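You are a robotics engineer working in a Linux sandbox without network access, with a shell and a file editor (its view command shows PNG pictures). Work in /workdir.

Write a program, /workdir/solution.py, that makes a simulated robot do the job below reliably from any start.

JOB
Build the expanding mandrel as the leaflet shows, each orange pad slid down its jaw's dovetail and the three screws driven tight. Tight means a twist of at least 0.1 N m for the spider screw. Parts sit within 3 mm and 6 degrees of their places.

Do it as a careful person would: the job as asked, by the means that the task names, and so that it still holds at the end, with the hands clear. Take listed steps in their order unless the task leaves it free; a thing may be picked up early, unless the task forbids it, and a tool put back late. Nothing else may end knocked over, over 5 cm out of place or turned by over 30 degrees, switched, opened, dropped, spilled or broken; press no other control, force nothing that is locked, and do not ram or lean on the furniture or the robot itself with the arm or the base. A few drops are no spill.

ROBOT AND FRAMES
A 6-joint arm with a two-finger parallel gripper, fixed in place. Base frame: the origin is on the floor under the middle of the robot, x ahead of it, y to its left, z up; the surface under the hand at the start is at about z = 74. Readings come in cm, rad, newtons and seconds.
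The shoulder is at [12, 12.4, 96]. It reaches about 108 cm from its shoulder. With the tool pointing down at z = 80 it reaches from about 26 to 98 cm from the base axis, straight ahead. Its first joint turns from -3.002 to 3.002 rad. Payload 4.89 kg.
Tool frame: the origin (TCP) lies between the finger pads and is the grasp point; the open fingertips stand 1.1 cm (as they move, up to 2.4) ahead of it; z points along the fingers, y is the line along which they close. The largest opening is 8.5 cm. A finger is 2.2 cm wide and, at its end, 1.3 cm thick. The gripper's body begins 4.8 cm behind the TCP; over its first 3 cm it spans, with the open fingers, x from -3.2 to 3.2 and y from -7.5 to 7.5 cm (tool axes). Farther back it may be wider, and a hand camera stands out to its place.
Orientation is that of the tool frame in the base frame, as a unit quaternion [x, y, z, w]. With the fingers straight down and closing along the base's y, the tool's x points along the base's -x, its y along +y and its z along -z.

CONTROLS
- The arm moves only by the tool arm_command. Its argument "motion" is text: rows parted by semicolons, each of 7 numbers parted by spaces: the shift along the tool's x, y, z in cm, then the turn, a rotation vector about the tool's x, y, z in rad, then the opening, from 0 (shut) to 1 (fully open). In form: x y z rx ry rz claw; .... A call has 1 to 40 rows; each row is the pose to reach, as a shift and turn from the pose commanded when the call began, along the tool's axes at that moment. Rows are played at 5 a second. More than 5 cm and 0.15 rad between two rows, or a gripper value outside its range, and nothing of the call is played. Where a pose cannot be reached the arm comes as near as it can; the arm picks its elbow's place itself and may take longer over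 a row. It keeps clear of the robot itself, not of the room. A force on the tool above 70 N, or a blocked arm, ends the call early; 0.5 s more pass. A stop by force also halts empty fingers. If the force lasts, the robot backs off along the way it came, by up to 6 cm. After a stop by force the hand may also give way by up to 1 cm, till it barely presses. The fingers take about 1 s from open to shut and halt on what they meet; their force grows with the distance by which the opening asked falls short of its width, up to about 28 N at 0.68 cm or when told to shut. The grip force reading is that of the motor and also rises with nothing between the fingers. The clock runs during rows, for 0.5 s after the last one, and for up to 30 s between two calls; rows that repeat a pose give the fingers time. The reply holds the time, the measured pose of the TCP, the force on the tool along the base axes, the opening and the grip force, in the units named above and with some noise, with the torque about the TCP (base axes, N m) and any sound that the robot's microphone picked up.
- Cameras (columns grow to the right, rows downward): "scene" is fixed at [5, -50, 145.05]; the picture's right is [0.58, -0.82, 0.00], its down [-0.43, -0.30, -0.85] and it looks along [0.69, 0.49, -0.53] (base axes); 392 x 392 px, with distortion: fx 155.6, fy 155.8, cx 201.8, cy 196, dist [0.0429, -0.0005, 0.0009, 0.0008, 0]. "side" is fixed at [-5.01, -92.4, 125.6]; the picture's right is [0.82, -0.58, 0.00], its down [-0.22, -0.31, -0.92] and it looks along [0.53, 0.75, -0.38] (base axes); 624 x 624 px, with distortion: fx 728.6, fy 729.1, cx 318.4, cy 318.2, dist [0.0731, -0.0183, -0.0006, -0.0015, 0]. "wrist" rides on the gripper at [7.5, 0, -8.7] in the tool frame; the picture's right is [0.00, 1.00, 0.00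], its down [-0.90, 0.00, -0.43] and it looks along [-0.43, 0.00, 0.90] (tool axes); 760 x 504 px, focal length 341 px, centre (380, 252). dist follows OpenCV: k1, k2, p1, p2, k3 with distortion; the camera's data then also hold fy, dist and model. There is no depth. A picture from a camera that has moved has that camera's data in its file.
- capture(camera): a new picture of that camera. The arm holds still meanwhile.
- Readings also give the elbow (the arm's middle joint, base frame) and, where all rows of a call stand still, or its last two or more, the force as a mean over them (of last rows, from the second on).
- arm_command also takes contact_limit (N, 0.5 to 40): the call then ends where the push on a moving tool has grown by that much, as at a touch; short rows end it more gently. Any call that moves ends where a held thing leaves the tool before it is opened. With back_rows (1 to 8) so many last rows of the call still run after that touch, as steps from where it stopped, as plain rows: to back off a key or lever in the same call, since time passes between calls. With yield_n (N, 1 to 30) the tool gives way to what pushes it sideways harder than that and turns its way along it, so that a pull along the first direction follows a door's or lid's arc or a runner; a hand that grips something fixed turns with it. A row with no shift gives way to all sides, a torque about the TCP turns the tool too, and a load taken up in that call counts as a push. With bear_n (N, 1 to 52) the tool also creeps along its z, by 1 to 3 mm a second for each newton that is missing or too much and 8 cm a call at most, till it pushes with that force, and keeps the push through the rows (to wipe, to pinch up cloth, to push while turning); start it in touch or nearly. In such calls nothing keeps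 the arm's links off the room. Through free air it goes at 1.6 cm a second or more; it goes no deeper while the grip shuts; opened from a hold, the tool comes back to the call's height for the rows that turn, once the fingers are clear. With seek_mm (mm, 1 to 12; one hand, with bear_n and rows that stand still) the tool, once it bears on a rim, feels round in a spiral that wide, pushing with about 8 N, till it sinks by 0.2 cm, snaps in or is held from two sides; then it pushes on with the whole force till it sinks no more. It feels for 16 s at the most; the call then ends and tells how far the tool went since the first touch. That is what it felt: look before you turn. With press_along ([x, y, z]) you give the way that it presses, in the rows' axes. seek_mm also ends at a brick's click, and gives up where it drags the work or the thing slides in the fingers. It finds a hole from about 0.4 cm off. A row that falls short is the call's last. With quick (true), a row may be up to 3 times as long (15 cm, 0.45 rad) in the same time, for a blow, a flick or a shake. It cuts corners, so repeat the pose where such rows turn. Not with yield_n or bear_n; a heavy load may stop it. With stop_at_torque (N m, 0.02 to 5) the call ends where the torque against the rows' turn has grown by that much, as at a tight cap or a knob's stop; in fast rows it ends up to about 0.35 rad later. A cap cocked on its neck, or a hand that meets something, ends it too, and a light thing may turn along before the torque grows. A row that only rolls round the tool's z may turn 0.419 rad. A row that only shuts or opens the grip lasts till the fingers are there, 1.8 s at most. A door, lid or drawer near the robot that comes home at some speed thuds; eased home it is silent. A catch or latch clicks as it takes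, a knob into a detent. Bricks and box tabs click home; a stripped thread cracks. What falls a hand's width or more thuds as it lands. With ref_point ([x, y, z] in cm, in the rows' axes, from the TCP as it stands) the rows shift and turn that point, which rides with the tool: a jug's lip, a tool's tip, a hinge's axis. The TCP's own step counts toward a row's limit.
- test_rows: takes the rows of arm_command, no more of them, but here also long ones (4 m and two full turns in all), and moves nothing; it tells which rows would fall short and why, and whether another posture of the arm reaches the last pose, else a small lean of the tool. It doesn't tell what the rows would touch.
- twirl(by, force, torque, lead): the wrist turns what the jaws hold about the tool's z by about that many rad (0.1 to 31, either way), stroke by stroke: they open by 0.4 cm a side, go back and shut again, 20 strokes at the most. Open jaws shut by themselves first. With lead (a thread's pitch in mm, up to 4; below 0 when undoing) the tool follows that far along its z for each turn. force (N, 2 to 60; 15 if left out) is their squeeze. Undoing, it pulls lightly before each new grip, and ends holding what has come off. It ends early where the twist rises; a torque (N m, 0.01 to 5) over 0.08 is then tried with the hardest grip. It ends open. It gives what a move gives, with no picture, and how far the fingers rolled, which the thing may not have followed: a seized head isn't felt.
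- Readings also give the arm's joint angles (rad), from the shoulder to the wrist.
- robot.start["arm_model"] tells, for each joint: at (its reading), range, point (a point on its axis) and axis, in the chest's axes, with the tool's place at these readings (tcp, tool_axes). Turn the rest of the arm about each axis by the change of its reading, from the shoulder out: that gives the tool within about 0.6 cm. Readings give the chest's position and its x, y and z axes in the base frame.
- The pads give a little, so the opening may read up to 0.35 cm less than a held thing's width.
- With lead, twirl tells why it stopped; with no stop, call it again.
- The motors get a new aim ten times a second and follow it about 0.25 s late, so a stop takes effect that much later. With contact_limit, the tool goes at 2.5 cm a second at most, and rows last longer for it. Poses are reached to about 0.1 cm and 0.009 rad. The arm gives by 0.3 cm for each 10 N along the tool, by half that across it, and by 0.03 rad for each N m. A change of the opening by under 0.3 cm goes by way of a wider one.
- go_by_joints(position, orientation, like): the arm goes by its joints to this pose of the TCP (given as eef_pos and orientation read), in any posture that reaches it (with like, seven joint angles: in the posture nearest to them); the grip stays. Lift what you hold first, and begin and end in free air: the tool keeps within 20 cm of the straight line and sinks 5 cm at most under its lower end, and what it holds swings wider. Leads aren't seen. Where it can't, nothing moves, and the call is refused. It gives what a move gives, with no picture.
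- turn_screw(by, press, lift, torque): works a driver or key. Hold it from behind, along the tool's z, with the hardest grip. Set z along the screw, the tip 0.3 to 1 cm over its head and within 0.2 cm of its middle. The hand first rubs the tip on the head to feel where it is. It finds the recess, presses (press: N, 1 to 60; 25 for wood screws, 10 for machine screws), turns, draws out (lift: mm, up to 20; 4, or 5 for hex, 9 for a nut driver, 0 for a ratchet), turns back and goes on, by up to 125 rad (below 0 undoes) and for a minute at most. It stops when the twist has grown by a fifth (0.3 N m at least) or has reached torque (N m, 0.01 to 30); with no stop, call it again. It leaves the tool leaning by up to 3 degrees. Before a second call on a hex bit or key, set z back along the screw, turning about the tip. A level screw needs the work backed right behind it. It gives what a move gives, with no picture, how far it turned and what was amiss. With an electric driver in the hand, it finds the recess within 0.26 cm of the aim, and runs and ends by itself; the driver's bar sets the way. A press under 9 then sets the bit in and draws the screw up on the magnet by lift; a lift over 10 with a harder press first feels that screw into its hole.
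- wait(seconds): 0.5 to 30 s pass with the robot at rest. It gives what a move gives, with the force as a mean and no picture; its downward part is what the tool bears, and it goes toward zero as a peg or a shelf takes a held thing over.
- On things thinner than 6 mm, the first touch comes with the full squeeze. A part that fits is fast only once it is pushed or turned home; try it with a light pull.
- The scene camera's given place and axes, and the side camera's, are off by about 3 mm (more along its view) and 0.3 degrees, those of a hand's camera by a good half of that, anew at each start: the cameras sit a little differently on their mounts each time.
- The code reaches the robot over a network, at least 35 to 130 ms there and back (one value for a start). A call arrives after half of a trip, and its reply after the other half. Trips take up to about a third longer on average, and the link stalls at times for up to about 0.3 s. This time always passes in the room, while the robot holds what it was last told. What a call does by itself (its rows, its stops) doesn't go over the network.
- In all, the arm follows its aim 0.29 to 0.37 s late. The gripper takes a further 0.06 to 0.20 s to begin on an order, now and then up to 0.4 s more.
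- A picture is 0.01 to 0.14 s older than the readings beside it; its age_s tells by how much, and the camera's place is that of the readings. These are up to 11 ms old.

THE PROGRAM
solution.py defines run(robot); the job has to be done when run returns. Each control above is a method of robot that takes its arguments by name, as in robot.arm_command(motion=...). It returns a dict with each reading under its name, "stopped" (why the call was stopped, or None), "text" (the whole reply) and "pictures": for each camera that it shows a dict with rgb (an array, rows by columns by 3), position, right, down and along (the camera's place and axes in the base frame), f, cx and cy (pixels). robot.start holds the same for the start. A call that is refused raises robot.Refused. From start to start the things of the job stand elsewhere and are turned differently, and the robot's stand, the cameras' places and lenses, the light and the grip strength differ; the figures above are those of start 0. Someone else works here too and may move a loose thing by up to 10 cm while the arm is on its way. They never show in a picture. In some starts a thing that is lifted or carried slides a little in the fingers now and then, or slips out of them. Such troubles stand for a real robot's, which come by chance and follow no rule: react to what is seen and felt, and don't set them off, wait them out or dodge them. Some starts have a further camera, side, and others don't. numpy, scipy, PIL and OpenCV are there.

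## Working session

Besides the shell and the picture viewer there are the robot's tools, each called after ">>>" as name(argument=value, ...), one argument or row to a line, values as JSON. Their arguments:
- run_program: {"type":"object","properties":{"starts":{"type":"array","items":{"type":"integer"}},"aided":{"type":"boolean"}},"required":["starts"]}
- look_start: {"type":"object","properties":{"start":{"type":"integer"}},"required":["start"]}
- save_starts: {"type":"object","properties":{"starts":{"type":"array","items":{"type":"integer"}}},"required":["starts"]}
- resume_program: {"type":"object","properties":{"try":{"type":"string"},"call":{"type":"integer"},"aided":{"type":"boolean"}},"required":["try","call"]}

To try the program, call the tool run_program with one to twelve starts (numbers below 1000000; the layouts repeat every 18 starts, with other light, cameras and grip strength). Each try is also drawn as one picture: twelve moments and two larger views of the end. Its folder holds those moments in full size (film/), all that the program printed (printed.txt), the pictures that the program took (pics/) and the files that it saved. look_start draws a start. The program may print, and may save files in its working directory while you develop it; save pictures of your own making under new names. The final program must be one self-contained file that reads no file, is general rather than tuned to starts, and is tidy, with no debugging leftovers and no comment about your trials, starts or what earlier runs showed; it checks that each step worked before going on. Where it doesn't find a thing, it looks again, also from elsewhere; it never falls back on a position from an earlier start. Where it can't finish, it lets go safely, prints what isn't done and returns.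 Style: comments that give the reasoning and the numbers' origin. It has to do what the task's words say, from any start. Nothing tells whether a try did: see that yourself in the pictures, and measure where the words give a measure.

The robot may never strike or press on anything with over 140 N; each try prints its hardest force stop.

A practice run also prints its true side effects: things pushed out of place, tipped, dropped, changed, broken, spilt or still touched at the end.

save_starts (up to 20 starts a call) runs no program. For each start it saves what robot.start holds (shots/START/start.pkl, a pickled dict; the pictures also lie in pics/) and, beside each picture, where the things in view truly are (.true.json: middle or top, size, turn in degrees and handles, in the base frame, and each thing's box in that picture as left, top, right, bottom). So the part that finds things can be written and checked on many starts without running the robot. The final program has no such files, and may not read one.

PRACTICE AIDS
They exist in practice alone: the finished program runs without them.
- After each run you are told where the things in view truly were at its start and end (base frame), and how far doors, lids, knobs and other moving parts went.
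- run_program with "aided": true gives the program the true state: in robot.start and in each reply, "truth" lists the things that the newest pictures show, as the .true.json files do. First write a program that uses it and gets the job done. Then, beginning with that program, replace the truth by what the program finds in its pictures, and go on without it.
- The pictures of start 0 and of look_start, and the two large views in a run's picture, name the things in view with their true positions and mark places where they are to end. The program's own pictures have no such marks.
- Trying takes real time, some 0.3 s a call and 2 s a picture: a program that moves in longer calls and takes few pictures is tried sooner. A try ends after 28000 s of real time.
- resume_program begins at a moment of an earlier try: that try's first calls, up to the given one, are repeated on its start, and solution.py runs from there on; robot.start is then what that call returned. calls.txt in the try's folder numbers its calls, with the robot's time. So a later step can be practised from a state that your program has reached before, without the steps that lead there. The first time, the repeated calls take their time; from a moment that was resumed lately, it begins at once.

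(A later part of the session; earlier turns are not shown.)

```bash
cd /workdir; ls; wc -l src/*; cat build.sh; ls runs | tail -15
```

```text
body.py
build.sh
lib2.py
lib3.py
lib_motion.py
pics
runs
shots
solution.py
src
start0
tmp
xlib.py
    97 src/00_head.py
   262 src/10_shapes.py
   315 src/20_vision.py
   100 src/25_fallen.py
   310 src/30_world.py
   168 src/40_arm.py
   257 src/50_plan.py
   719 src/60_job.py
    86 src/dev.py
  2314 total
#!/bin/sh
cd /workdir; cat src/[0-8]*.py > solution.py; [ "$1" = dev ] && cat src/dev.py >> solution.py; python3 -c "import ast;ast.parse(open('solution.py').read())"; wc -l solution.py
034_start211
034_start212
034_start213
034_start215
034_start216
034_start217
035_start219
035_start221
035_start223
035_start224
035_start225
035_start227
035_start230
035_start232
035_start234
```

```bash
cd /workdir; cat src/60_job.py
```

```text
# ---------------------------------------------------------------------------------------------
# The job
# ---------------------------------------------------------------------------------------------

SPRING_DROP = 0.8  # the spring is let go this high, or the gripper's palm would meet the spindle
# For each kind: how far over its seat it first meets anything, and how far over its seat it may
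# be let go. Spring and cone slide down the spindle by themselves once they are well onto it.
SEATING = {'spring': (SPINDLE - PLATE - SPRING_DROP, 3.0), 'jaw': (RIM - PLATE, 0.25),
           'pad': (3.4, 1.7), 'cone': (6.3, 3.0), 'spider': (SPINDLE - POST, 0.3),
           'screw': (0.8, 0.3), 'driver': (HOLDER - 0.5, 1.5)}
# Shifts in a part's own x and y by which it feels for an opening; the fits have 0.1 cm of play.
NUDGES = np.array([(0, 0), (0.12, 0), (-0.12, 0), (0, 0.1), (0, -0.1),
                   (0.24, 0), (-0.24, 0), (0, 0.2), (0, -0.2)])
# Where the bit feels for a screw's recess, which takes it from within 0.18 cm.
PROBES = np.vstack([np.zeros(3), circle(0.15, 0, sides=4), np.zeros(3), circle(0.3, 0, sides=6)])
PUSH = 8.0  # overcomes the friction of a sliding fit; from 10 N on a part tips in the fingers
PAD_OFFSET = 2.55  # from a jaw's middle to its pad's, with the groove clear of the rail's top
SCREW_SET = POST - 0.18  # height of the tip of a screw that is set into its hole
BIT_HOME = POST + EYE + 0.02  # height of the bit's tip in a screw that is tight
HEAD_TOP = 0.9  # how far over BIT_HOME the bit is when it rests on top of a started screw
TALLEST_PART = 4.3

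# A picture of the base, with the tool's pose and opening and the parts that were then fitted.
Record = namedtuple('Record', 'picture tool opening fitted')


def seat(kind, place):
    """Where a part ends that is let go at a place."""
    return shifted(place, -SPRING_DROP * (kind == 'spring') * UP)


class Job:
    def __init__(self, robot):
        self.robot, self.arm, self.world = robot, Arm(robot), World()
        self.lens = robot.start['pictures']['wrist']
        self.mount = inverse(self.arm.tool) @ camera_pose(self.lens)
        self.mount_error, self.tint = np.zeros(6), None
        self.held = None  # the Grasp of what is in the hand
        self.driver_home = None  # the driver's pose in its block
        self.slack = [0, 1, 2]  # the posts whose screws are yet to be driven
        self.records = []
        self.astray = 0  # how often yet to look on the base for a part that went astray

    # ---- Moving and looking -----------------------------------------------------------------

    def airspace(self):
        """Paths stay over the height of a part, as one may have been moved out of sight."""
        return Room(self.arm, self.world.things(), TABLE + TALLEST_PART)

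    def hand(self):
        """The hand's opening, and what it holds."""
        return (self.arm.gap, self.held.held) if self.held else (self.arm.opening, None)

    def go(self, goal):
        """Travel to a pose. False, with no move, if there is no free path."""
        corners = self.airspace().route(self.arm.aim, goal, *self.hand())
        if corners is not None:
            self.arm.travel(corners)
        return corners is not None

    def hover(self, tool):
        return self.airspace().hover(tool, *self.hand())

    def withdraw(self):
        """Straight up, till the hand is clear of everything."""
        if self.airspace().clearance(self.arm.aim, *self.hand()) < 1:
            if not self.arm.rise(self.hover(self.arm.aim)[2, 3] - self.arm.aim[2, 3]):
                raise Stopped(self.arm.reply['stopped'] or 'out of reach')

    def free_pixels(self, gap):
        hand = Thing('hand', pose(), shape=hand_shape(round(min(gap, FULLY_OPEN), 1)))
        return Camera(self.lens, self.mount).unhidden(hand)

    def picture(self):
        picture = self.robot.capture(camera='wrist')['pictures']['wrist']
        if self.tint is None:
            self.tint = find_bench(picture)[0]
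        return View(picture, self.tint, self.free_pixels(self.arm.gap), self.mount_error)

    def look(self, points, reach, shun, but=()):
        """A picture of the points from about `reach` cm, and from another side than those shunned.

        The side that it takes is added to `shun`.
        """
        self.withdraw()
        room, things, free = self.airspace(), self.world.things(but), self.free_pixels(self.arm.gap)
        facing, options = tool_angles(self.arm.aim)[0], []
        veers = np.arange(-5, 7) * np.pi / 6
        for veer, pitch, farther in product(veers, (0, 0.35, 0.7), (1, 1.3, 1.7)):
            camera = pose(axes=tool_axes(facing + veer, pitch)) @ self.mount
            ray = camera[:3, :3] @ unit(np.array([0, -0.12, 1]))  # a little over the fingers
            camera[:3, 3] = points.mean(0) - farther * reach * ray
            tool = camera @ inverse(self.mount)
            if self.arm.posture(tool) is not None:
                seen = Camera(self.lens, camera, free).shows(points)
                seen[seen] = ~hidden(things, camera[:3, 3], points[seen])
                # A thing stands out best against the bare bench.
                backed = hidden(things, camera[:3, 3], 1.3 * points[seen] - 0.3 * camera[:3, 3])
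                cost = (0.15 * abs(veer) + pitch + 1.5 * farther
                        - (4 * seen.sum() - 0.7 * backed.sum()) / len(points))
                cost += 2 * sum(abs(wrap(facing + veer - yaw)) < 1.3 for yaw in shun)
                options.append((cost, tool))
        for _, tool in sorted(options, key=lambda option: option[0]):
            if min(room.clearance(tool, gap) for gap in (0, 4, FULLY_OPEN)) > 1.2 and self.go(tool):
                shun.append(tool_angles(tool)[0])
                return self.picture()
        return None

    def look_at(self, thing, shun, farther=1.0):
        points = apply(thing.pose, thing.shape.skeleton)
        upper = points[points[:, 2] > thing.middle[2] - 0.5]
        reach = farther * max(21, 2.8 * thing.shape.radius)  # 21 cm: 16 px to the cm
        return self.look(upper[::len(upper) // 60 + 1], reach, shun, [thing])

    def record(self, view):
        self.records.append(
            Record(view.picture, self.arm.aim, self.arm.opening, list(self.world.fitted)))

    # ---- Finding things ---------------------------------------------------------------------

    def scan(self, veer, bearing):
        """Pictures from high over the bench: from a bearing to its left end, then to its right.

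        The camera looks ahead, so the arm goes only where it has seen the bench go on.
        """
        arm, world, views = self.arm, self.world, []
        height, radii = TABLE + 44, np.arange(30, 121, 5.0)  # well over the driver and the leaflet
        arm.rise(height - arm.aim[2, 3])
        for side in (1, -1):
            for bearing in bearing + side * 0.45 * np.arange(7):
                line = np.array([arm.tool_at(bearing, r, TABLE, 0, 0)[:3, 3] for r in radii])
                bench = radii[on_map(world.inset, line) > 0]
                radius = np.clip(np.median(np.r_[bench, 66]), 48, 74)
                tool = arm.tool_at(bearing, radius, height, bearing - side * veer, -0.1)
                if views and (len(bench) < 5 or bench.min() > 80 or arm.posture(tool) is None):
                    bearing -= side * 0.45
                    break
                arm.travel([tool])
                views.append(self.picture())
                world.map_bench(views[-1])
        return views

    def find_fixtures(self):
        """Find base, driver and leaflet, and calibrate the camera on the base."""
        world, views = self.world, []
        bearing = self.arm.stance(pose(find_bench(self.robot.start['pictures']['scene'])[1]))[0]
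        finders = {'base': world.add_base, 'driver': world.add_holder, 'leaflet': world.add_leaflet}
        for veer in (1.7, 2.5, 1.0):
            views += self.scan(veer, bearing)
            if all(name in world.fixed or find(views) for name, find in finders.items()):
                break
        else:
            unseen = next(name for name in finders if name not in world.fixed)
            raise Failure(f'the {unseen} is not to be seen')
        # From opposite sides an error of the mount shifts the base opposite ways.
        base, shun, close = world.fixed['base'], [], []
        for view in filter(None, (self.look_at(base, shun, far) for far in (1.0, 0.75, 1.0, 0.75))):
            close.append(view)
            self.record(view)
        plate, others = Thing('plate', base.pose), [world.fixed['driver']]
        error = calibrate(close + views, plate, others, self.mount_error)
        base.pose = plate.pose
        world.turn_base(close)
        self.mount_error = calibrate(close + views, base, others, error)
        for view in close + self.measure_holder():
            world.see(view)

    def measure_holder(self):
        """Close pictures of the driver's block from two sides; the bit stands in its middle."""
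        holder, driver, shun = self.world.fixed['holder'], self.world.fixed['driver'], []
        views = [view for view in (self.look_at(holder, shun, 1.2) for _ in range(2)) if view]
        others = self.world.things([holder])
        if not views or [fit(views, holder, reach, others) for reach in (2.0, 0.8)][-1] < 0.4:
            raise Failure("the driver's block can't be made out")
        driver.pose = shifted(holder.pose, 0.5 * UP)
        turn_driver(views, driver, 2)
        self.driver_home = driver.pose
        return views

    def search_bench(self, kinds, focus):
        """Look at stretches not yet seen well, nearest the focus first, till nothing is missing."""
        world = self.world
        self.withdraw()
        self.arm.opening = FULLY_OPEN  # open fingers hide least
        within = cell_distances(self.arm.shoulder) < 108  # the arm's reach
        nearness = np.exp(-cell_distances(focus) / 25)
        # Two passes, each with its px to the cm and the narrowest strip of cells that counts.
        for sight, width in ((7.5, 2), (11, 1)):
            shun = []
            for _ in range(30):
                if not set(kinds) & set(world.missing()):
                    return
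                is_open = within & (world.inset > 1) & (world.room_left() > 0.8)
                unseen = is_open & (world.sight < sight)
                worth = cv2.GaussianBlur(np.float32(opened(unseen, width)), (0, 0), 7)
                worth = worth * nearness * unseen
                if worth.max() < 1e-3:
                    break
                away = cell_distances(CELLS.reshape(-1, 3)[worth.argmax()])
                points = CELLS[unseen & (away < 140 / sight)] + UP
                reach = 0.72 * self.lens['f'] / sight
                view = self.look(points[::len(points) // 150 + 1], reach, shun)
                if view is not None:
                    world.see(view)
                if view is None or len(shun) > 1 or world.sight[away == 0] >= sight:
                    world.sight[away < 3], shun = np.maximum(world.sight[away < 3], sight), []

    def examine(self, thing):
        """Measure a loose thing from close by. False if it isn't there.

        One side will do for what stands upright. What seems to lie, or has given trouble, may be
        half hidden or propped on something, so it is looked at from three.
        """
        world, shun, views = self.world, [], []
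        is_plain = thing.tries < 3 and not world.may_lean(thing.kind, thing.middle)
        for farther in (1.0, 1.2, 1.0):
            view, thing.sight = self.look_at(thing, shun, farther), 0.0
            views += [view] * (view is not None)
            if view and is_plain and not thing.rest:
                world.see(view)
                if thing not in world.loose or thing.sight > 0 and not thing.rest:
                    break
        else:
            world.settle(views, thing)
            for view in views:
                world.see(view)
        if thing in world.loose and not thing.sight:
            world.loose.remove(thing)
        if thing not in world.loose:
            world.doubt(thing.middle, 15)  # a thing may be moved by 10 cm
        return thing in world.loose

    def choose(self, kind):
        """The next loose part of a kind, after a search if none is known.

        Those nearest the base go first, since the growing mandrel leaves them ever less room.
        Those that lie go later, when there is more room to stand them up.
        """
        world, focus, base = self.world, self.arm.aim[:3, 3], self.world.fixed['base']
        for _ in range(2):
            if not any(thing.kind == kind and thing.tries < DOUBTFUL for thing in world.loose):
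                self.search_bench([kind], focus)
            known = [thing for thing in world.loose if thing.kind == kind]
            if known:
                return min(known, key=lambda thing: (
                    thing.tries, thing.rest > 0, distance(thing.pose, base.pose)))
            world.doubt(focus, 200)
        raise Failure(f'a {kind} is not to be found')

    def find_on_base(self, kind):
        """A part of this kind that lies on the base or on the fitted parts, if there is one."""
        world, evidence, shun = self.world, [], []
        base, others = world.fixed['base'], [world.fixed['base']] + world.fitted
        self.withdraw()
        for record in [r for r in self.records if set(r.fitted) <= set(world.fitted)][-6:]:
            self.arm.opening = record.opening
            if self.go(record.tool):
                view = self.picture()
                before = View(record.picture, self.tint, view.free, self.mount_error)
                newer = view.cover(set(world.fitted) - set(record.fitted), 0.3)
                evidence.append((view, changes(before, view) * ~newer))
        hull = evidence and Hull(kind, evidence, base, others)
        if not hull or hull.is_empty:
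            return None
        guesses, self.arm.opening = hull.guesses(), FULLY_OPEN
        world.fixed[kind] = guesses[0]  # the hand has to keep clear of it
        close = [view for view in (self.look_at(guesses[0], shun) for _ in range(3)) if view]
        del world.fixed[kind]
        views = close + [view for view, _ in evidence]
        thing = best_guess(views, [(refine(views, t, others, FREE), t) for t in guesses], others)
        # What lies on the bench beside the base is left to the search of the bench.
        if thing and distance(pose(thing.middle), base.pose) < PLATE_RADIUS + 2 and not any(
                np.linalg.norm(thing.middle - other.middle) < 1.5 for other in world.loose):
            return thing
        return None

    # ---- Taking and putting -----------------------------------------------------------------

    def is_in_place(self, thing):
        """A last look from over the thing: someone may have moved it meanwhile."""
        view, now = self.picture(), thing.at(thing.pose)
        if fit([view], now, 0.5, self.world.things([thing])) < 0.5:  # its edges can't tell
< truncated lines 283-402 >
...        under = apply(place, points)
                if on_map(room, under).min() > 2 and on_map(radius, under)[-1] < 82:
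                    places.append(place)
        return places

    def set_down(self, place=None):
        """Put what is held on the bench, at the given place or a free one."""
        arm, held = self.arm, self.held.held
        for _ in range(3):
            for rest in self.ways_to_lie(held.at(self.held.tool @ held.pose)):
                if place is None:
                    room, grasp = Room(arm, self.world.things()), self.held._replace(tool=arm.aim)
                    spots = self.spots(held.kind, rest, arm.aim[:3, 3])
                    place = best_place(room, grasp, spots, AMPLE)
            if place is None:
                break
            goal = self.carry(place)
            if goal is not None and arm.slide(shifted(goal, 1.4 * UP), 0.35, TOUCH):
                arm.slide(shifted(goal, -0.6 * UP), 0.12, TOUCH)
                self.check_grip()
                return self.release(place)
            # An early touch: something stands there unseen.
            self.world.bare[cell_distances(place[:3, 3]) < 7] = False
            place = None
        raise Failure(f'there is nowhere to put the {held.kind} down')

    # ---- The leaflet's steps ----------------------------------------------------------------

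    def places(self, kind):
        """The poses that are still open to a part of this kind."""
        base = self.world.fixed['base'].pose
        pockets = spins(base @ level(0, 0, 0, np.pi / 6), 6)  # they lie to either side of the posts
        jaws = [thing.pose for thing in self.world.fitted if thing.kind == 'jaw']
        places = {
            'spring': spins(base @ level(0, 0, PLATE + SPRING_DROP), 12),
            'jaw': [pocket @ level(JAW_RADIUS, 0, PLATE) for pocket in pockets],
            'pad': [jaw @ level(PAD_OFFSET, 0, LEDGE) for jaw in jaws],
            'cone': spins(base @ level(0, 0, SPINDLE - SEATING['cone'][0]), 12),
            'spider': spins(base @ level(0, 0, POST), 3),
            'screw': [place for frame in spins(base, 3)
                      for place in spins(frame @ level(POST_RADIUS, 0, SCREW_SET), 24)],
        }[kind]
        return [place for place in places if not any(
            thing.kind == kind and distance(thing.pose, place) < 2 for thing in self.world.fitted)]

    def plan_aside(self, thing, but=()):
        """A plan to put a thing on a free spot, as if the things in `but` were not there."""
        in_block, things = thing is self.world.fixed.get('driver'), self.world.things(but)
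        drawn = [[self.drawn_driver()]] * in_block
        for rest in self.ways_to_lie(thing):
            choices = [self.spots(thing.kind, rest, thing.middle)] + drawn
            plan = plan_move(self.arm, things, thing, choices, in_block, AMPLE)
            if plan is not None:
                return plan
        return None

    def plan_detour(self, thing):
        """For a part that can't go straight to its place: put it, or what is in its way, aside."""
        world, plan = self.world, self.plan_aside(thing)
        parts = [other for other in world.loose if other.kind in PARTS and other is not thing]
        driver = [other for other in world.fixed.values() if other.kind == 'driver']
        for movable in (parts, parts + driver):
            wish = None if plan else self.plan_aside(thing, movable)
            for other in movable if wish else ():
                tool, opening = wish.grasp.tool, wish.grasp.opening
                is_in_way = Room(self.arm, [other], 0).way_down(tool, opening, AMPLE) < AMPLE
                if is_in_way and not plan and (other in driver or self.examine(other)):
                    plan = self.plan_aside(other)
        return plan

    def confirm(self, thing):
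        """Check in a picture that a part sits within the task's 3 mm and 6 degrees of its place."""
        shun, others = [], self.world.things([thing])
        # The spider has to do better, or the screws won't pass through its eyes.
        angle = 0.03 if thing.kind == 'spider' else np.radians(6) if thing.shape.spin else np.inf
        # A part in its place shows over 0.7 of its edges, the small screw over 0.55.
        least = 0.5 if thing.kind == 'screw' else 0.62
        for _ in range(3):
            view, seen = self.look_at(thing, shun), thing.at(thing.pose)
            if view is not None and fit([view], seen, 0.5, others) > least and (
                    distance(seen.pose, thing.pose) < 0.3
                    and angle_between(seen.pose, thing.pose) < angle):
                thing.pose = seen.pose
                self.record(view)
                return True
        return False

    def accept(self, thing, is_home):
        """Count a part as fitted if it is seen in its place. A pad may need a push first."""
        self.world.fitted.append(thing)
        accepted = False
        try:
            accepted = (is_home or self.press_home(thing)) and self.confirm(thing)
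        finally:
            if not accepted:
                self.give_up(thing)
        return accepted

    def give_up(self, thing):
        """A part is not in its place after all: it may lie on the base or on the bench nearby."""
        self.world.fitted.remove(thing)
        self.world.doubt(thing.middle, 25)
        self.astray = 4

    def clear_base(self, kind):
        """Take a stray part off the base, unless it has dropped into a place of its own."""
        world, thing = self.world, self.find_on_base(kind)
        tries = self.astray - 1 if thing else 0
        for place in self.places(kind) if thing else ():
            seated = Thing(kind, seat(kind, place))
            off = (thing.middle - seated.middle) * (1, 1, kind != 'pad')  # a pad may stick halfway
            slant = np.hypot(*thing.pose[2, :2]) * thing.shape.radius
            if np.linalg.norm(off) < 0.4 and slant < 0.3:
                if self.accept(seated, kind != 'pad'):
                    thing, tries = None, 0
                break
        self.astray = tries
        if thing is not None:
            world.fixed[kind] = thing
            try:
                plan = self.plan_aside(thing)
                if plan is not None and self.take(plan):
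                    self.set_down(plan.places[0])
                    self.astray = 0
            finally:
                world.fixed.pop(kind, None)

    def put_aside(self, thing):
        plan = self.plan_detour(thing)
        if plan is not None and self.take(plan):
            self.set_down(plan.places[0])

    def try_part(self, kind):
        """One try at fitting a part of this kind."""
        if self.astray:
            self.clear_base(kind)
            return
        world, thing = self.world, self.choose(kind)
        thing.tries += 1
        if not self.examine(thing):
            return
        # A screw can be righted on its way; any other part is first stood up and measured again.
        is_ready = kind == 'screw' or thing.pose[2, 2] > 0.99
        plan = is_ready and plan_move(self.arm, world.things(), thing, [self.places(kind)], True)
        if not plan:
            if thing.tries > 1 or not is_ready:  # the others have had their turn
                self.put_aside(thing)
        elif self.take(plan):
            height = self.insert(plan.places[0])
            if height is None:
                self.set_down()  # it may have slid in the fingers; a new grip puts that right
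            else:
                thing = self.release(seat(kind, plan.places[0]))
                world.loose.remove(thing)
                self.accept(thing, kind != 'pad' or height < 0.2)

    def recover(self):
        """After a move has ended early: note what is lost, get clear, and put down what is held."""
        lost = self.held and self.arm.grip(0) < self.held.width - 0.4 and self.held.held.kind
        if lost:
            self.held = None
            self.world.doubt(self.arm.tool[:3, 3], 30)
        if lost == 'driver':
            self.check_block()  # if it slips out early, it drops back in
        elif lost:
            self.astray = 4
        self.withdraw()
        if self.held and self.held.held.kind == 'driver':
            self.return_driver()
        elif self.held:
            self.set_down()

    def persist(self, step, is_done, tries, trouble):
        """Repeat a step, with a recovery from each mishap, till its aim is reached."""
        mishap = False
        for _ in range(tries):
            try:
                if mishap:
                    self.recover()
                    mishap = False
                if is_done():
                    return
                step()
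            except Stopped:
                mishap = True
        if mishap or not is_done():
            raise Failure(trouble)

    def fit_parts(self):
        for kind, count in PARTS.items():
            self.persist(lambda: self.try_part(kind),
                         lambda: [thing.kind for thing in self.world.fitted].count(kind) == count,
                         20 + 6 * count, f'a {kind} would not go into its place')

    # ---- The driver -------------------------------------------------------------------------

    def drawn_driver(self):
        """A place that, with the 6 cm of any way down, has the bit clear of the block."""
        return shifted(self.driver_home, 3 * UP)

    def check_block(self):
        """See whether the driver stands in its block; if not, it counts as missing."""
        world, shun = self.world, []
        driver = world.fixed.setdefault('driver', Thing('driver', self.driver_home))
        self.arm.opening = FULLY_OPEN
        # Nine tenths of its body are yellow; the rest is the black patches.
        for view in filter(None, (self.look_at(driver, shun) for _ in range(3))):
            if agreement(view, driver, np.float32(view.classes['yellow']))[0] > 0.7:
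                return
        world.remove(driver)
        world.doubt(driver.middle, 30)

    def return_driver(self):
        if self.insert(self.driver_home) is None:
            self.set_down()
        else:
            self.release(self.driver_home)
            self.check_block()

    def stand_driver(self):
        """Bring a driver that lies on the bench back into its block."""
        driver = self.choose('driver')
        if self.examine(driver):
            choices = [[self.driver_home], [self.drawn_driver()]]
            plan = plan_move(self.arm, self.world.things(), driver, choices, True)
            if plan is None:
                self.put_aside(driver)
            elif self.take(plan):
                self.return_driver()

    def find_recess(self, goal):
        """Touch a screw's head, too lightly to start the driver, till the bit is in the recess.

        The recess is 0.15 to 0.3 cm deep. If the first touch isn't at the height that is due,
        the highest one stands for the head's top: the driver may have slid in the grip.
        """
        arm, tip, heights = self.arm, self.held.held.pose[:3, 3], []
        for probe in (*PROBES, *PROBES):
            aim = shifted(goal, probe)
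            arm.come_down(shifted(aim, 1.8 * UP), point=tip)
            is_empty = arm.slide(shifted(aim, -0.4 * UP), 0.08, 2.0)
            self.check_grip()
            height = (apply(arm.tool, tip) - apply(goal, tip))[2]
            if not is_empty and 0.11 < max(heights, default=HEAD_TOP) - height < 0.36:
                return True
            heights.append(height)
            arm.rise(goal[2, 3] + 2.4 - arm.aim[2, 3])
            if is_empty:
                self.give_up(min((thing for thing in self.world.fitted if thing.kind == 'screw'),
                                 key=lambda screw: distance(screw.pose, goal @ pose(tip))))
                break
        return False

    def drive(self, place):
        """Run one screw home. The driver starts when it is pushed on with more than 6 N."""
        arm, goal = self.arm, self.carry(place)
        for _ in range(3):
            if goal is None or not self.find_recess(goal):
                break
            # A screw runs 0.6 cm to its seat; a twist that comes sooner would be a jam.
            home = max(goal[2, 3] + 0.3, arm.tool[2, 3] - 0.45)
            for _ in range(2):
                # The stop is set at twice the 0.1 N m that the task asks for.
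                twisted = arm.drive(apply(arm.tool @ self.held.held.pose, np.zeros(3)), 14, 0.2)
                if twisted and goal[2, 3] - 0.4 < arm.tool[2, 3] < home:
                    return True
            arm.rise(goal[2, 3] + 3 - arm.aim[2, 3])
        return False

    def use_driver(self):
        """One try at driving the slack screws, from the block and back: it centres the bit."""
        world, posts = self.world, list(self.slack)
        self.fit_parts()  # the bit may have found a screw missing
        if 'driver' not in world.fixed:
            return self.stand_driver()
        frames = spins(world.fixed['base'].pose, 3)
        choices = [spins(frames[k] @ level(POST_RADIUS, 0, BIT_HOME), 12) for k in posts]
        plan = plan_move(self.arm, world.things(), world.fixed['driver'],
                         choices + [[self.drawn_driver()]], True)
        if plan is None or not self.take(plan):
            self.measure_holder()
            self.check_block()
            return
        for post, place in zip(posts, plan.places):
            if self.drive(place):
                self.slack.remove(post)
        self.return_driver()

    def build(self):
        self.find_fixtures()
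        self.search_bench(PARTS, self.world.fixed['base'].middle)
        self.fit_parts()
        self.persist(self.use_driver, lambda: not self.slack and 'driver' in self.world.fixed,
                     10, 'the screws would not all be driven, and the driver put back')

    def finish(self):
        """Put down what is still held, and leave the hand open high over the work."""
        self.recover()
        bearing, radius, _, yaw, _ = self.arm.stance(self.arm.aim)
        if self.go(self.arm.tool_at(bearing, min(radius, 55), TABLE + 34, yaw, 0)):
            self.arm.grip(FULLY_OPEN)


def run(robot):
    job = Job(robot)
    for step in (job.build, job.finish):
        try:
            step()
        except (Failure, Stopped, robot.Refused) as trouble:
            print('Stopped:', trouble)
    fitted = [thing.kind for thing in job.world.fitted]
    left = [f'{count - fitted.count(kind)} {kind}(s) not fitted' for kind, count in PARTS.items()
            if fitted.count(kind) < count]
    if job.slack:
        left.append(f'{len(job.slack)} screw(s) not tight')
    if job.driver_home is not None and 'driver' not in job.world.fixed:
        left.append('the driver is not in its block')
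    print('Not done: ' + ', '.join(left) if left else 'The mandrel is built, its screws tight.')
```

```bash
cd /workdir; sed -n 278,405p src/60_job.py
```

```text
    def is_in_place(self, thing):
        """A last look from over the thing: someone may have moved it meanwhile."""
        view, now = self.picture(), thing.at(thing.pose)
        if fit([view], now, 0.5, self.world.things([thing])) < 0.5:  # its edges can't tell
            evidence = self.world.evidence(view, thing.shape.colour, [thing])
            return agreement(view, thing, evidence)[1] < 0.35
        spot = PINCHES[thing.kind][0].spot
        shift = np.linalg.norm(apply(now.pose, spot) - apply(thing.pose, spot))
        # This one steep view can mislead, so it counts for less against repeated measurements.
        return shift < 0.25 * max(thing.tries, 1)

    def take(self, plan):
        """Grip a thing. False, with the hand empty and clear, if that fails."""
        arm, grasp = self.arm, plan.grasp
        arm.opening = grasp.opening
        if not self.go(self.hover(grasp.tool)) or (
                plan.thing in self.world.loose and not self.is_in_place(plan.thing)):
            return False
        arm.come_down(grasp.tool, 0.1)
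        # The fingers centre the thing between them; along them it stays where it was.
        short = (inverse(arm.tool) @ grasp.tool)[:3, 3] * (1, 0, 1)
        # To be put aside, it only has to be held somehow.
        depth, spread = (0.3, 0.35) if grasp.exact else (0.5, 0.4 * grasp.width)
        if np.linalg.norm(short) > depth or abs(arm.grip(0) - grasp.width) > spread:
            arm.grip(grasp.opening)
            self.withdraw()
            return False
        held = grasp.held.at(shifted(grasp.held.pose, short))
        self.held = grasp._replace(width=arm.gap, held=held)
        self.world.remove(plan.thing)
        self.draw_clear()
        return True

    def draw_clear(self):
        """What reaches under the edge of the base's plate is drawn out before it is lifted."""
        arm, held, base = self.arm, self.held.held, self.world.fixed['base']
        points = apply(arm.tool @ held.pose, held.shape.skeleton) - base.pose[:3, 3]
        nearest = min(points * (1, 1, 0), key=np.linalg.norm)
        under = PLATE_RADIUS + 0.2 - np.linalg.norm(nearest)
        if under > 0 and points[:, 2].min() < 1:
            arm.slide(shifted(arm.aim, under * unit(nearest) + 0.2 * UP), 0.15, PUSH)

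    def check_grip(self):
        if self.arm.gap < self.held.width - 0.4:
            raise Stopped('the fingers are empty')

    def carry(self, place):
        """Bring what is held over a place, and return the tool's pose for that place."""
        goal = place @ inverse(self.held.held.pose)
        self.withdraw()
        arrived = self.go(self.hover(goal))
        self.check_grip()
        return goal if arrived else None

    def release(self, place):
        """Let go of what is held, now at that place, and lift the hand clear of it."""
        thing = self.held.held.at(place)
        self.arm.rise(0.05)  # takes the push off
        self.arm.grip(release_gap(self.held))
        self.held = None
        self.world.add(thing)
        self.withdraw()
        return thing

    def insert(self, place):
        """Lower what is held into its place by feel. How far over its seat it ends, or None."""
        arm, held = self.arm, self.held.held
        entry, slack = SEATING[held.kind]
        goal = self.carry(place)
        if goal is None:
            return None
        arm.come_down(shifted(goal, (entry + 0.3) * UP), point=held.pose[:3, 3])
        # The driver's tip is 18 cm from the grip, so its place is known less well.
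        for count, nudge in enumerate(NUDGES * (2.5 if held.kind == 'driver' else 1)):
            aim = shifted(goal, place[:3, :2] @ nudge)
            if any(nudge):
                arm.rise(goal[2, 3] + entry + 0.15 - arm.aim[2, 3])
                arm.slide(shifted(aim, (arm.aim[2, 3] - aim[2, 3]) * UP), 0.15, TOUCH)
            # A long fit is only pushed on once a light touch has found its mouth.
            if entry < 1:
                arm.slide(shifted(aim, -0.4 * UP), 0.1, TOUCH)
            elif arm.slide(shifted(aim, (entry - 0.45) * UP), 0.1, TOUCH):
                arm.slide(shifted(aim, -0.4 * UP), 0.15, PUSH)
            self.check_grip()
            # A jaw that stays short under the rim's top, nudged every way, has slid in the fingers.
            if arm.tool[2, 3] - goal[2, 3] < (0.54 if held.kind == 'jaw' and count > 3 else slack):
                return arm.tool[2, 3] - goal[2, 3]
        return None

    def press_home(self, pad):
        """Push a pad down with the shut fingertips. True if its top is then where it should be."""
        arm = self.arm
        top = apply(pad.pose, (0.3, 0, 3.4 + tip_depth(0)))
        goal = pose(top, tool_axes(tool_angles(arm.aim)[0]))
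        arm.opening = 0.0
        if not self.go(self.hover(shifted(goal, 1.5 * UP))):
            return False
        arm.grip(0)
        arm.slide(shifted(goal, -0.4 * UP), 0.15, PUSH)
        return abs(arm.tool[2, 3] - goal[2, 3]) < 0.25

    @staticmethod
    def ways_to_lie(thing):
        """How to put a thing down, best first: upright, or half of the way there, or as it is."""
        if thing.kind == 'driver':
            return [1]  # it can't stand on its bit
        is_upside_down = thing.pose[2, 2] < -0.7
        halfway = [k for k in (3, 4, 1, 2) if is_upside_down and k < len(thing.shape.rests)]
        return dict.fromkeys([0, *halfway, thing.rest])

    def spots(self, kind, rest, near):
        """Poses, in one way of lying, at a few free spots that the arm reaches with ease."""
        world, shape = self.world, SHAPES[kind]
        radius = cell_distances(self.arm.shoulder)
        room = np.minimum(world.room_left(), world.inset) * world.bare
        cost = cell_distances(near) + 10 * np.maximum(shape.radius + 6 - room, 0)
        cost[(room < 3) | (radius < 50) | (radius > 80)] = np.inf
        # To stand a lying thing up, the hand leans toward its top: it needs room and reach there.
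        points, places = np.vstack([shape.skeleton, 8 * UP, 16 * UP]), []
        while len(places) < 36 and np.isfinite(cost.min()):
            spot = CELLS.reshape(-1, 3)[cost.argmin()]
            cost[cell_distances(spot) < 10] = np.inf
            for place in (frame @ shape.rests[rest] for frame in spins(pose(spot), 12)):
                under = apply(place, points)
                if on_map(room, under).min() > 2 and on_map(radius, under)[-1] < 82:
                    places.append(place)
        return places
```

```bash
cd /workdir; cat src/25_fallen.py src/50_plan.py
```

```text
# ---------------------------------------------------------------------------------------------
# A part that has fallen onto the base. Steel on steel has no colour to go by, and it may lie at
# any slant, so it is found by what has changed since earlier pictures from the same places.
# ---------------------------------------------------------------------------------------------

def changes(before, after):
    """Between two pictures from one place: up to 1 where they differ, and 0 where the hand is.

    Elsewhere it is only -0.5, since steel on steel may look much as before.
    """
    source = before.project(after.on_plane(after.pixel_grid(), TABLE + RIM))
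    old, new = np.log(before.sample(before.rgb, source) + 12), np.log(after.rgb + 12)
    known = after.free & (before.sample(before.free, source) > 0.99)
    old += np.median((new - old)[known], axis=0)  # the exposure may have changed
    # Edges may have moved by a pixel, and grain stays under 10 %. What is darker may be a shadow.
    darker = (cv2.erode(old, np.ones((3, 3))) - new).max(2)
    brighter = (new - cv2.dilate(old, np.ones((3, 3)))).max(2)
    worth = np.where(brighter > 0.1, 1, np.clip(darker, 0, 1))
    return np.float32(np.where(opened(worth > 0.1, 4), worth, -0.5) * known)


def in_sight(view, things, points, slack=0.0):
    """Which of very many points the view shows, and no thing hides by more than `slack`."""
    rays = view.rays(view.pixel_grid(2))
    depth = np.min([thing.cast(view.position, rays.reshape(-1, 3))[0] for thing in things], axis=0)
    depth = view.sample(np.minimum(depth, 1e3).reshape(rays.shape[:2]), view.project(points) / 2,
                        cv2.INTER_NEAREST)
    return view.shows(points) & ((points - view.position) @ view.axes[:, 2] < depth + slack)


class Hull:
    """The space over the base in small cells, each with the sum of all views' evidence for it."""

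    def __init__(self, kind, evidence, base, others):
        self.kind, self.shape = kind, SHAPES[kind]
        self.cell = np.clip(self.shape.radius / 10, 0.2, 0.4)
        self.corner = base.pose[:3, 3] + (-14, -14, PLATE - self.cell)
        cells = np.indices(np.int32(np.array([28, 28, 11]) / self.cell))
        grid = self.corner + self.cell * np.moveaxis(cells, 0, -1)
        self.worth = sum(view.sample(image, view.project(grid)) * in_sight(view, others, grid)
                         for view, image in evidence)
        over_plate = np.linalg.norm((grid - base.middle)[..., :2], axis=3) < PLATE_RADIUS + 0.5
        smooth = gaussian_filter(self.worth, 0.25 * self.shape.radius / self.cell) * over_plate
        self.peak = grid.reshape(-1, 3)[smooth.argmax()]
        self.is_empty = smooth.max() < 0.2  # a fifth of what one view can give
        self.worth[..., 0] = -1000  # nothing sinks into the plate

    def guesses(self):
        """Distinct poses that fill the best cells and lie low, by a climb from 600 random ones."""
        shape, random = self.shape, np.random.default_rng(0)
        inner = random.uniform(shape.corners.min(0), shape.corners.max(0), (3000, 3))
        inner = inner[shape.clearance(inner) < 0][:120] - shape.middle

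        def scores(middles, turns):
            cells = (inner @ turns.as_matrix().swapaxes(1, 2) + middles[:, None] - self.corner)
            cells = np.clip(cells / self.cell + 0.5, 0, np.subtract(self.worth.shape, 1))
            filled = self.worth[tuple(cells.astype(int).T)].mean(0) / self.worth.max()
            return filled - 0.2 * np.maximum((middles[:, 2] - self.peak[2]) / shape.radius, -1)

        turns = Rotation.from_matrix([turn(random.uniform(-np.pi, np.pi) * UP) @ rest[:3, :3]
                                      for rest in shape.rests * (600 // len(shape.rests))])
        middles = self.peak + random.normal(0, 0.25 * shape.radius, (600, 3))
        for step in np.geomspace(0.25, 0.03, 100):
            shift, twist = random.normal(0, step, (2, 600, 3))
            new = middles + shape.radius * shift, Rotation.from_rotvec(twist / 4) * turns
            better = scores(*new) > scores(middles, turns)
            middles[better], turns[better] = new[0][better], new[1][better]
        best, found = scores(middles, turns), []
        axes = slice(0 if shape.spin else 2, 3)  # those that tell two poses apart
        for k in np.argsort(-best)[:1 + (best > 0.6 * best.max()).sum()]:
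            frame = pose(middles[k], turns[k].as_matrix()) @ pose(-shape.middle)
            if all(abs(frame - thing.pose)[:3, axes].max() > 0.4 for thing in found):
                found.append(Thing(self.kind, frame))
        return found[:30]


def refine(views, thing, others, freedom):
    """Fit a rough guess in three ever finer passes, and return the share of edges borne out."""
    size = max(thing.shape.radius, 1.5)
    return [fit(views, thing, share * size, others, freedom) for share in (0.2, 0.15, 0.1)][-1]


def best_guess(views, guesses, others):
    """Of pairs of support and thing, the thing that best explains the views, if any does.

    Among those whose edges are borne out nearly as well as any, the faces' evenness decides.
    """
    least = max([0.45] + [support - 0.12 for support, _ in guesses])
    guesses = [(support, thing) for support, thing in guesses if support > least]
    if not guesses:
        return None
    support, things = zip(*guesses)
    radius = things[0].shape.radius
    grid = plane_grid(things[np.argmax(support)].middle, 1.2 * radius, 64)
    known = [in_sight(view, others, grid, 0.5 * radius) for view in views]
    uneven = [sum(unevenness(view, thing, grid, area) * area.sum()
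                  for view, area in zip(views, known) if area.any()) for thing in things]
    return things[np.argmax(support - 2 * np.log(np.add(uneven, 1e-6)))]


# ---------------------------------------------------------------------------------------------
# Planning paths and grasps
# ---------------------------------------------------------------------------------------------

# A way to pinch a thing, in its own frame. The fingers close along `axis` (None: any line across
# its z) on `spot`, which lies `bite` behind their tips; no tip may go lower than `floor` over
# what the thing stands on. Only an `exact` pinch leaves it known well enough to be fitted.
Pinch = namedtuple('Pinch', 'axis width spot bite floor exact')
PINCHES = {
    'spring': [Pinch(None, 2.4, (0, 0, 1.2), 0.4, 0.15, True),
               Pinch(UP, 1.8, (0, 0, 0.9), 0.3, 0.15, False)],
    # A jaw's exact pinch is shallow, or the gripper's outer links would land on the posts.
    'jaw': [Pinch(EY, 2.4, (-0.15, 0, 3.55), 0.6, 0.15, True),
            Pinch(EY, 2.4, (-0.2, 0, 2.4), 0.9, 0.15, False),
            Pinch(EX, 4.1, (0, 0, 2.6), 0.5, 0.15, False),
            Pinch(UP, 4.2, (-0.2, 0, 2.1), 0.5, 0.15, False)],
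    'pad': [Pinch(EY, 4.2, (-0.1, 0, 2.4), 0.8, 0.15, True),
            Pinch(EX, 2.0, (0, 0, 2.1), 0.8, 0.15, False),
            Pinch(UP, 3.4, (0.2, 0, 1.7), 0.5, 0.15, False)],
    'cone': [Pinch(None, 3.55, (0, 0, 3.2), 0.7, 2.45, True)],
    'spider': [Pinch(None, 3.5, (0, 0, 1.35), 0.6, EYE + 0.15, True)],
    'screw': [Pinch(None, 1.08, (0, 0, 1.6), 0.35, 0.08, True),
              Pinch(UP, 1.8, (0, 0, 0.9), 0.25, 0.08, False),
              Pinch(None, 0.7, (0, 0, 0.35), 0.2, 0.08, False)],  # the end of the shank
    'driver': [Pinch(EY, 4.15, (0, 0, 18.5), 1.4, 0.5, True),  # on its black patches
               Pinch(EX, 4.45, (0, 0, 18.5), 1.4, 0.5, True)],
}

AMPLE = 0.45  # room round the hand that covers all errors of pictures, models and arm
PITCHES = np.r_[-12:-5:1.5, -4:5, 6:13:1.5] / 10

# `held` is the thing in the tool's frame once the fingers have shut.
Grasp = namedtuple('Grasp', 'cost tool opening width held exact')
Plan = namedtuple('Plan', 'thing grasp places')


def grasps(thing, exact, facing, lean):
    """All ways to take hold of a thing; first those pitched by `lean`, square on and wide open."""
    found, axes, stand = [], thing.pose[:3, :3], thing.bottom
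    for pinch in PINCHES[thing.kind]:
        # Fingers that close a little askew swing the thing square, which widens the choice.
        skews = np.arange(-2, 3) * 0.25
        if pinch.axis is None and abs(axes[2, 2]) > (0.9 if exact else 0.6):
            lines, skews = unit(np.cross(circle(1, 0, sides=24), axes[:, 2])), [0.0]
        else:
            line = unit(np.cross(UP, axes[:, 2])) if pinch.axis is None else axes @ pinch.axis
            lines = [line, -line] if abs(line[2]) < 0.35 and (pinch.exact or not exact) else []
        spot, reach = apply(thing.pose, pinch.spot), tip_depth(pinch.width) - pinch.bite
        for line, skew, pitch in product(lines, [0.0] if exact else skews, PITCHES):
            yaw = np.arctan2(line[0], -line[1])
            frame = tool_axes(yaw + skew, pitch)
            swing = turn(skew * UP) @ turn(np.arcsin(line[2]) * unit(np.cross(UP, line)))
            squared = pose(spot, swing) @ shifted(thing.pose, -spot)
            for aside in (0.0, -0.5, 0.5, -0.78, 0.78):
                tool = pose(spot - frame @ (aside, 0, reach), frame)
                lowest = apply(tool, (np.sign(-frame[2, 0]) * 1.1, 0, reach + pinch.bite))[2]
                tool = shifted(tool, max(0.0, stand + pinch.floor - lowest) * UP)
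                x, _, z = apply(inverse(tool), spot)
                if abs(x) < 0.85 and z < reach + pinch.bite - 0.2:  # the spot is still on the pads
                    cost = (2 * abs(abs(pitch) - lean) + 4 * abs(skew) + 2.2 * aside ** 2
                            + 0.5 * (pinch.axis is EX) + 0.05 * abs(wrap(yaw - facing)))
                    held = thing.at(inverse(tool) @ squared)
                    found += [Grasp(cost + extra, tool, pinch.width + slack + 4 * abs(skew),
                                    pinch.width, held, exact)
                              for slack, extra in ((1.3, 0), (0.6, 0.7))]
    return sorted(found, key=lambda grasp: grasp.cost)


def over_floor(tool, hand, floor):
    """The hand's room over a floor; the fingertips get more, as they are meant to reach it."""
    return (apply(tool, hand.corners)[:, 2] + 0.5 * (hand.corners[:, 2] > 0.4)).min() - floor


class Room:
    """Tells how much room the hand, what it holds and the arm have among things and a floor."""

    def __init__(self, arm, things, floor=TABLE):
        self.arm, self.things, self.floor = arm, things, floor
        self.points = [apply(thing.pose, thing.shape.skeleton) for thing in things]
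        self.low = np.array([points.min(0) for points in self.points]).reshape(-1, 3)
        self.high = np.array([points.max(0) for points in self.points]).reshape(-1, 3)

    def _near(self, points, reach):
        """Pairs of a thing's number and those of the points that come within reach of its box."""
        close = ((points.min(0) < self.high + reach) & (points.max(0) > self.low - reach)).all(1)
        for k in np.flatnonzero(close):
            near = ((points < self.high[k] + reach) & (points > self.low[k] - reach)).all(1)
            yield k, points[near]

    def _depth(self, k, points):
        thing = self.things[k]
        return thing.shape.clearance(apply(inverse(thing.pose), points)).min(initial=np.inf)

    def clearance(self, tool, opening, held=None, enough=1.5):
        """The least gap, up to `enough`; below zero if something is hit or out of reach."""
        posture = self.arm.posture(tool)
        if posture is None:
            return -1.0
        links, girth = posture[1], 6.0  # the joints' housings have a radius of up to 5.5 cm
        depths = [self._depth(k, near) for k, near in self._near(links, girth + enough)]
        least = min(enough, min([links[:, 2].min() - TABLE] + depths) - girth)
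        hand = hand_shape(round(min(opening, FULLY_OPEN), 1))
        least = min(least, over_floor(tool, hand, self.floor))
        for frame, shape in [(tool, hand)] + ([(tool @ held.pose, held.shape)] if held else []):
            points = apply(frame, shape.skeleton)
            if shape is not hand:
                least = min(least, points[:, 2].min() - self.floor)
            for k, near in self._near(points, enough):
                if least < 0:
                    break
                local = apply(inverse(frame), self.points[k])
                local = local[((local > shape.corners.min(0) - least)
                               & (local < shape.corners.max(0) + least)).all(1)]
                least = min(least, self._depth(k, near), shape.clearance(local).min(initial=np.inf))
        return least

    def way_down(self, tool, opening, least):
        """The hand's clearance on the last 6 cm straight down to a pose, given up under `least`."""
        room = 1.0
        for height in np.arange(0, 6.1, 1.0):
            room = min(room, self.clearance(shifted(tool, height * UP), opening, None, room))
            if room < least:
                break
        return room

    def hover(self, tool, opening, held=None):
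        """The lowest pose straight over this one that has ample room, or else the roomiest."""
        best, most = tool, -1.0
        for height in np.arange(1.5, 20, 0.75):
            above = shifted(tool, height * UP)
            room = self.clearance(above, opening, held)
            if room > most + 0.1:
                best, most = above, room
            if most > 1.3 or self.arm.posture(above) is None:
                break
        return best

    def _is_free(self, corners, opening, held, margin):
        for start, goal in zip(corners, corners[1:]):
            poses = self.arm.sweep(start, goal, 1.5)
            postures = [self.arm.posture(frame) for frame in poses]
            if any(posture is None for posture in postures) or abs(
                    np.diff([posture[0] for posture in postures], axis=0)).max(initial=0) > 0.35:
                return False
            if any(self.clearance(frame, opening, held, margin) < margin for frame in poses):
                return False
        return True

    def _raised(self, tool, height, inward, upright):
        """The pose at a travel height, drawn in toward the robot as far as the reach demands."""
        bearing, radius, z, yaw, pitch = self.arm.stance(tool)
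        for closer in np.arange(inward, 50, 2.0):
            raised = self.arm.tool_at(bearing, max(radius - closer, 38), max(z, height), yaw,
                                      0 if upright else pitch)
            if self.arm.posture(raised) is not None:
                return raised
        return tool

    def _over(self, start, goal, is_free):
        """Up, across and down, as low as may be so that a slip does little harm."""
        for inward, height in product((0, 15), TABLE + np.r_[9:20:1.5, 21:46:3]):
            corners = [start, self._raised(start, height, 0, False)]
            if inward:
                corners += [self._raised(frame, height, inward, True) for frame in (start, goal)]
            corners += [self._raised(goal, height, 0, False), goal]
            if is_free(corners):
                return corners
        return None

    def _way_out(self, tool, is_free):
        """Out of a tight spot toward the robot, by a best-first search in small steps."""
        origin, steps = self.arm.stance(tool), np.array([0.04, 3, 3, 0.3, 0.15])
        moves = np.vstack([np.eye(5, dtype=int), -np.eye(5, dtype=int)])
        queue, tried = [(0.0, 0, (0,) * 5, [tool])], set()
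        while queue and len(tried) < 600:
            _, _, node, corners = heapq.heappop(queue)
            if node in tried:
                continue
            tried.add(node)
            if is_free(corners[-2:]):
                if origin[1] + steps[1] * node[1] < 58:  # from here on the arm has ample reach
                    return corners
                for order, new in enumerate(node + moves, len(moves) * len(tried)):
                    path = corners + [self.arm.tool_at(*(origin + steps * new))]
                    heapq.heappush(queue, (new[1] + 0.3 * abs(new).sum(), order, tuple(new), path))
        return None

    def route(self, start, goal, opening, held=None):
        """The corners of a free path; None if there is none."""
        def is_free(path):
            return self._is_free(path, opening, held, margin)

        ends = min(self.clearance(frame, opening, held) for frame in (start, goal))
        margin = np.clip(ends - 0.2, 0.1, 1.2)
        corners = self._over(start, goal, is_free)
        if corners is None:
            margin = min(margin, 0.6)
            back = self._way_out(goal, is_free)
            out = back and self._way_out(start, is_free)
            across = out and self._over(out[-1], back[-1], is_free)
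            if not across:
                return None
            corners, rest = [start], out + across + back[::-1]
            while rest:  # cut out the corners that aren't needed
                k = next((k for k in range(min(len(rest) - 1, 8), 0, -1)
                          if is_free([corners[-1], rest[k]])), 0)
                corners, rest = corners + [rest[k]], rest[k + 1:]
        return [b for a, b in zip(corners, corners[1:]) if abs(a - b).max() > 0.02] or [goal]


def plan_move(arm, things, thing, choices, exact, least=0.03):
    """The plainest grasp with which a thing can be taken to one place out of each choice.

    A place is a pose of the thing. The first plan with 0.45 cm of room round the fingers is
    taken; failing that, the roomiest with 0.12 cm, which is what pictures and arm are good to.
    """
    others = Room(arm, [other for other in things if other is not thing])
    itself, best, most = Room(arm, [thing]), None, 0.12
    # To tip a thing over, the hand leans half of the way at either end; a screw is too low for it.
    tips = thing.kind != 'screw' and any(
        abs(place[2, 2] - thing.pose[2, 2]) > 0.5 for place in choices[0][:1])
    for grasp in grasps(thing, exact, tool_angles(arm.aim)[0], 0.75 * tips):
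        if most > AMPLE or best and grasp.cost > best.grasp.cost + 1.5:
            break
        room = others.way_down(grasp.tool, grasp.opening, most)
        if room > most and itself.way_down(grasp.tool, grasp.opening, 0.1) >= 0.1:
            places = [best_place(others, grasp, places, least) for places in choices]
            if all(place is not None for place in places):
                best, most = Plan(thing, grasp, places), room + 0.05
    return best


def best_place(room, grasp, places, least):
    """Of the places with room for the hand, that with least tilt, stretch, roll and way."""
    options, roll = [], room.arm.posture(grasp.tool)[0][5]
    tools = [place @ inverse(grasp.held.pose) for place in places]
    # The places differ only by level shifts and turns, so one tells the hand's tilt and height.
    if not tools or abs(tools[0][2, 1]) > 0.02 or tools[0][2, 2] > 0.05 or over_floor(
            tools[0], hand_shape(round(release_gap(grasp), 1)), TABLE) < least:
        return None
    for place, tool in zip(places, tools):
        posture = room.arm.posture(tool)
        if posture is not None:
            bend, new_roll = posture[0][[2, 5]]
            cost = (6 * tool[2, 2] - 3 * min(bend, 0.6) + abs(new_roll - roll) / 3
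                    + 5 * max(abs(new_roll) - 2.7, 0) + distance(tool, grasp.tool) / 15)
            options.append((cost, place, tool))
    options.sort(key=lambda option: option[0])
    return next((place for _, place, tool in options[:12]
                 if room.way_down(tool, release_gap(grasp), least) >= least), None)


def release_gap(grasp):
    """Enough to let go; the fingers then still pass between a jaw and the posts."""
    return grasp.width + 0.45
```

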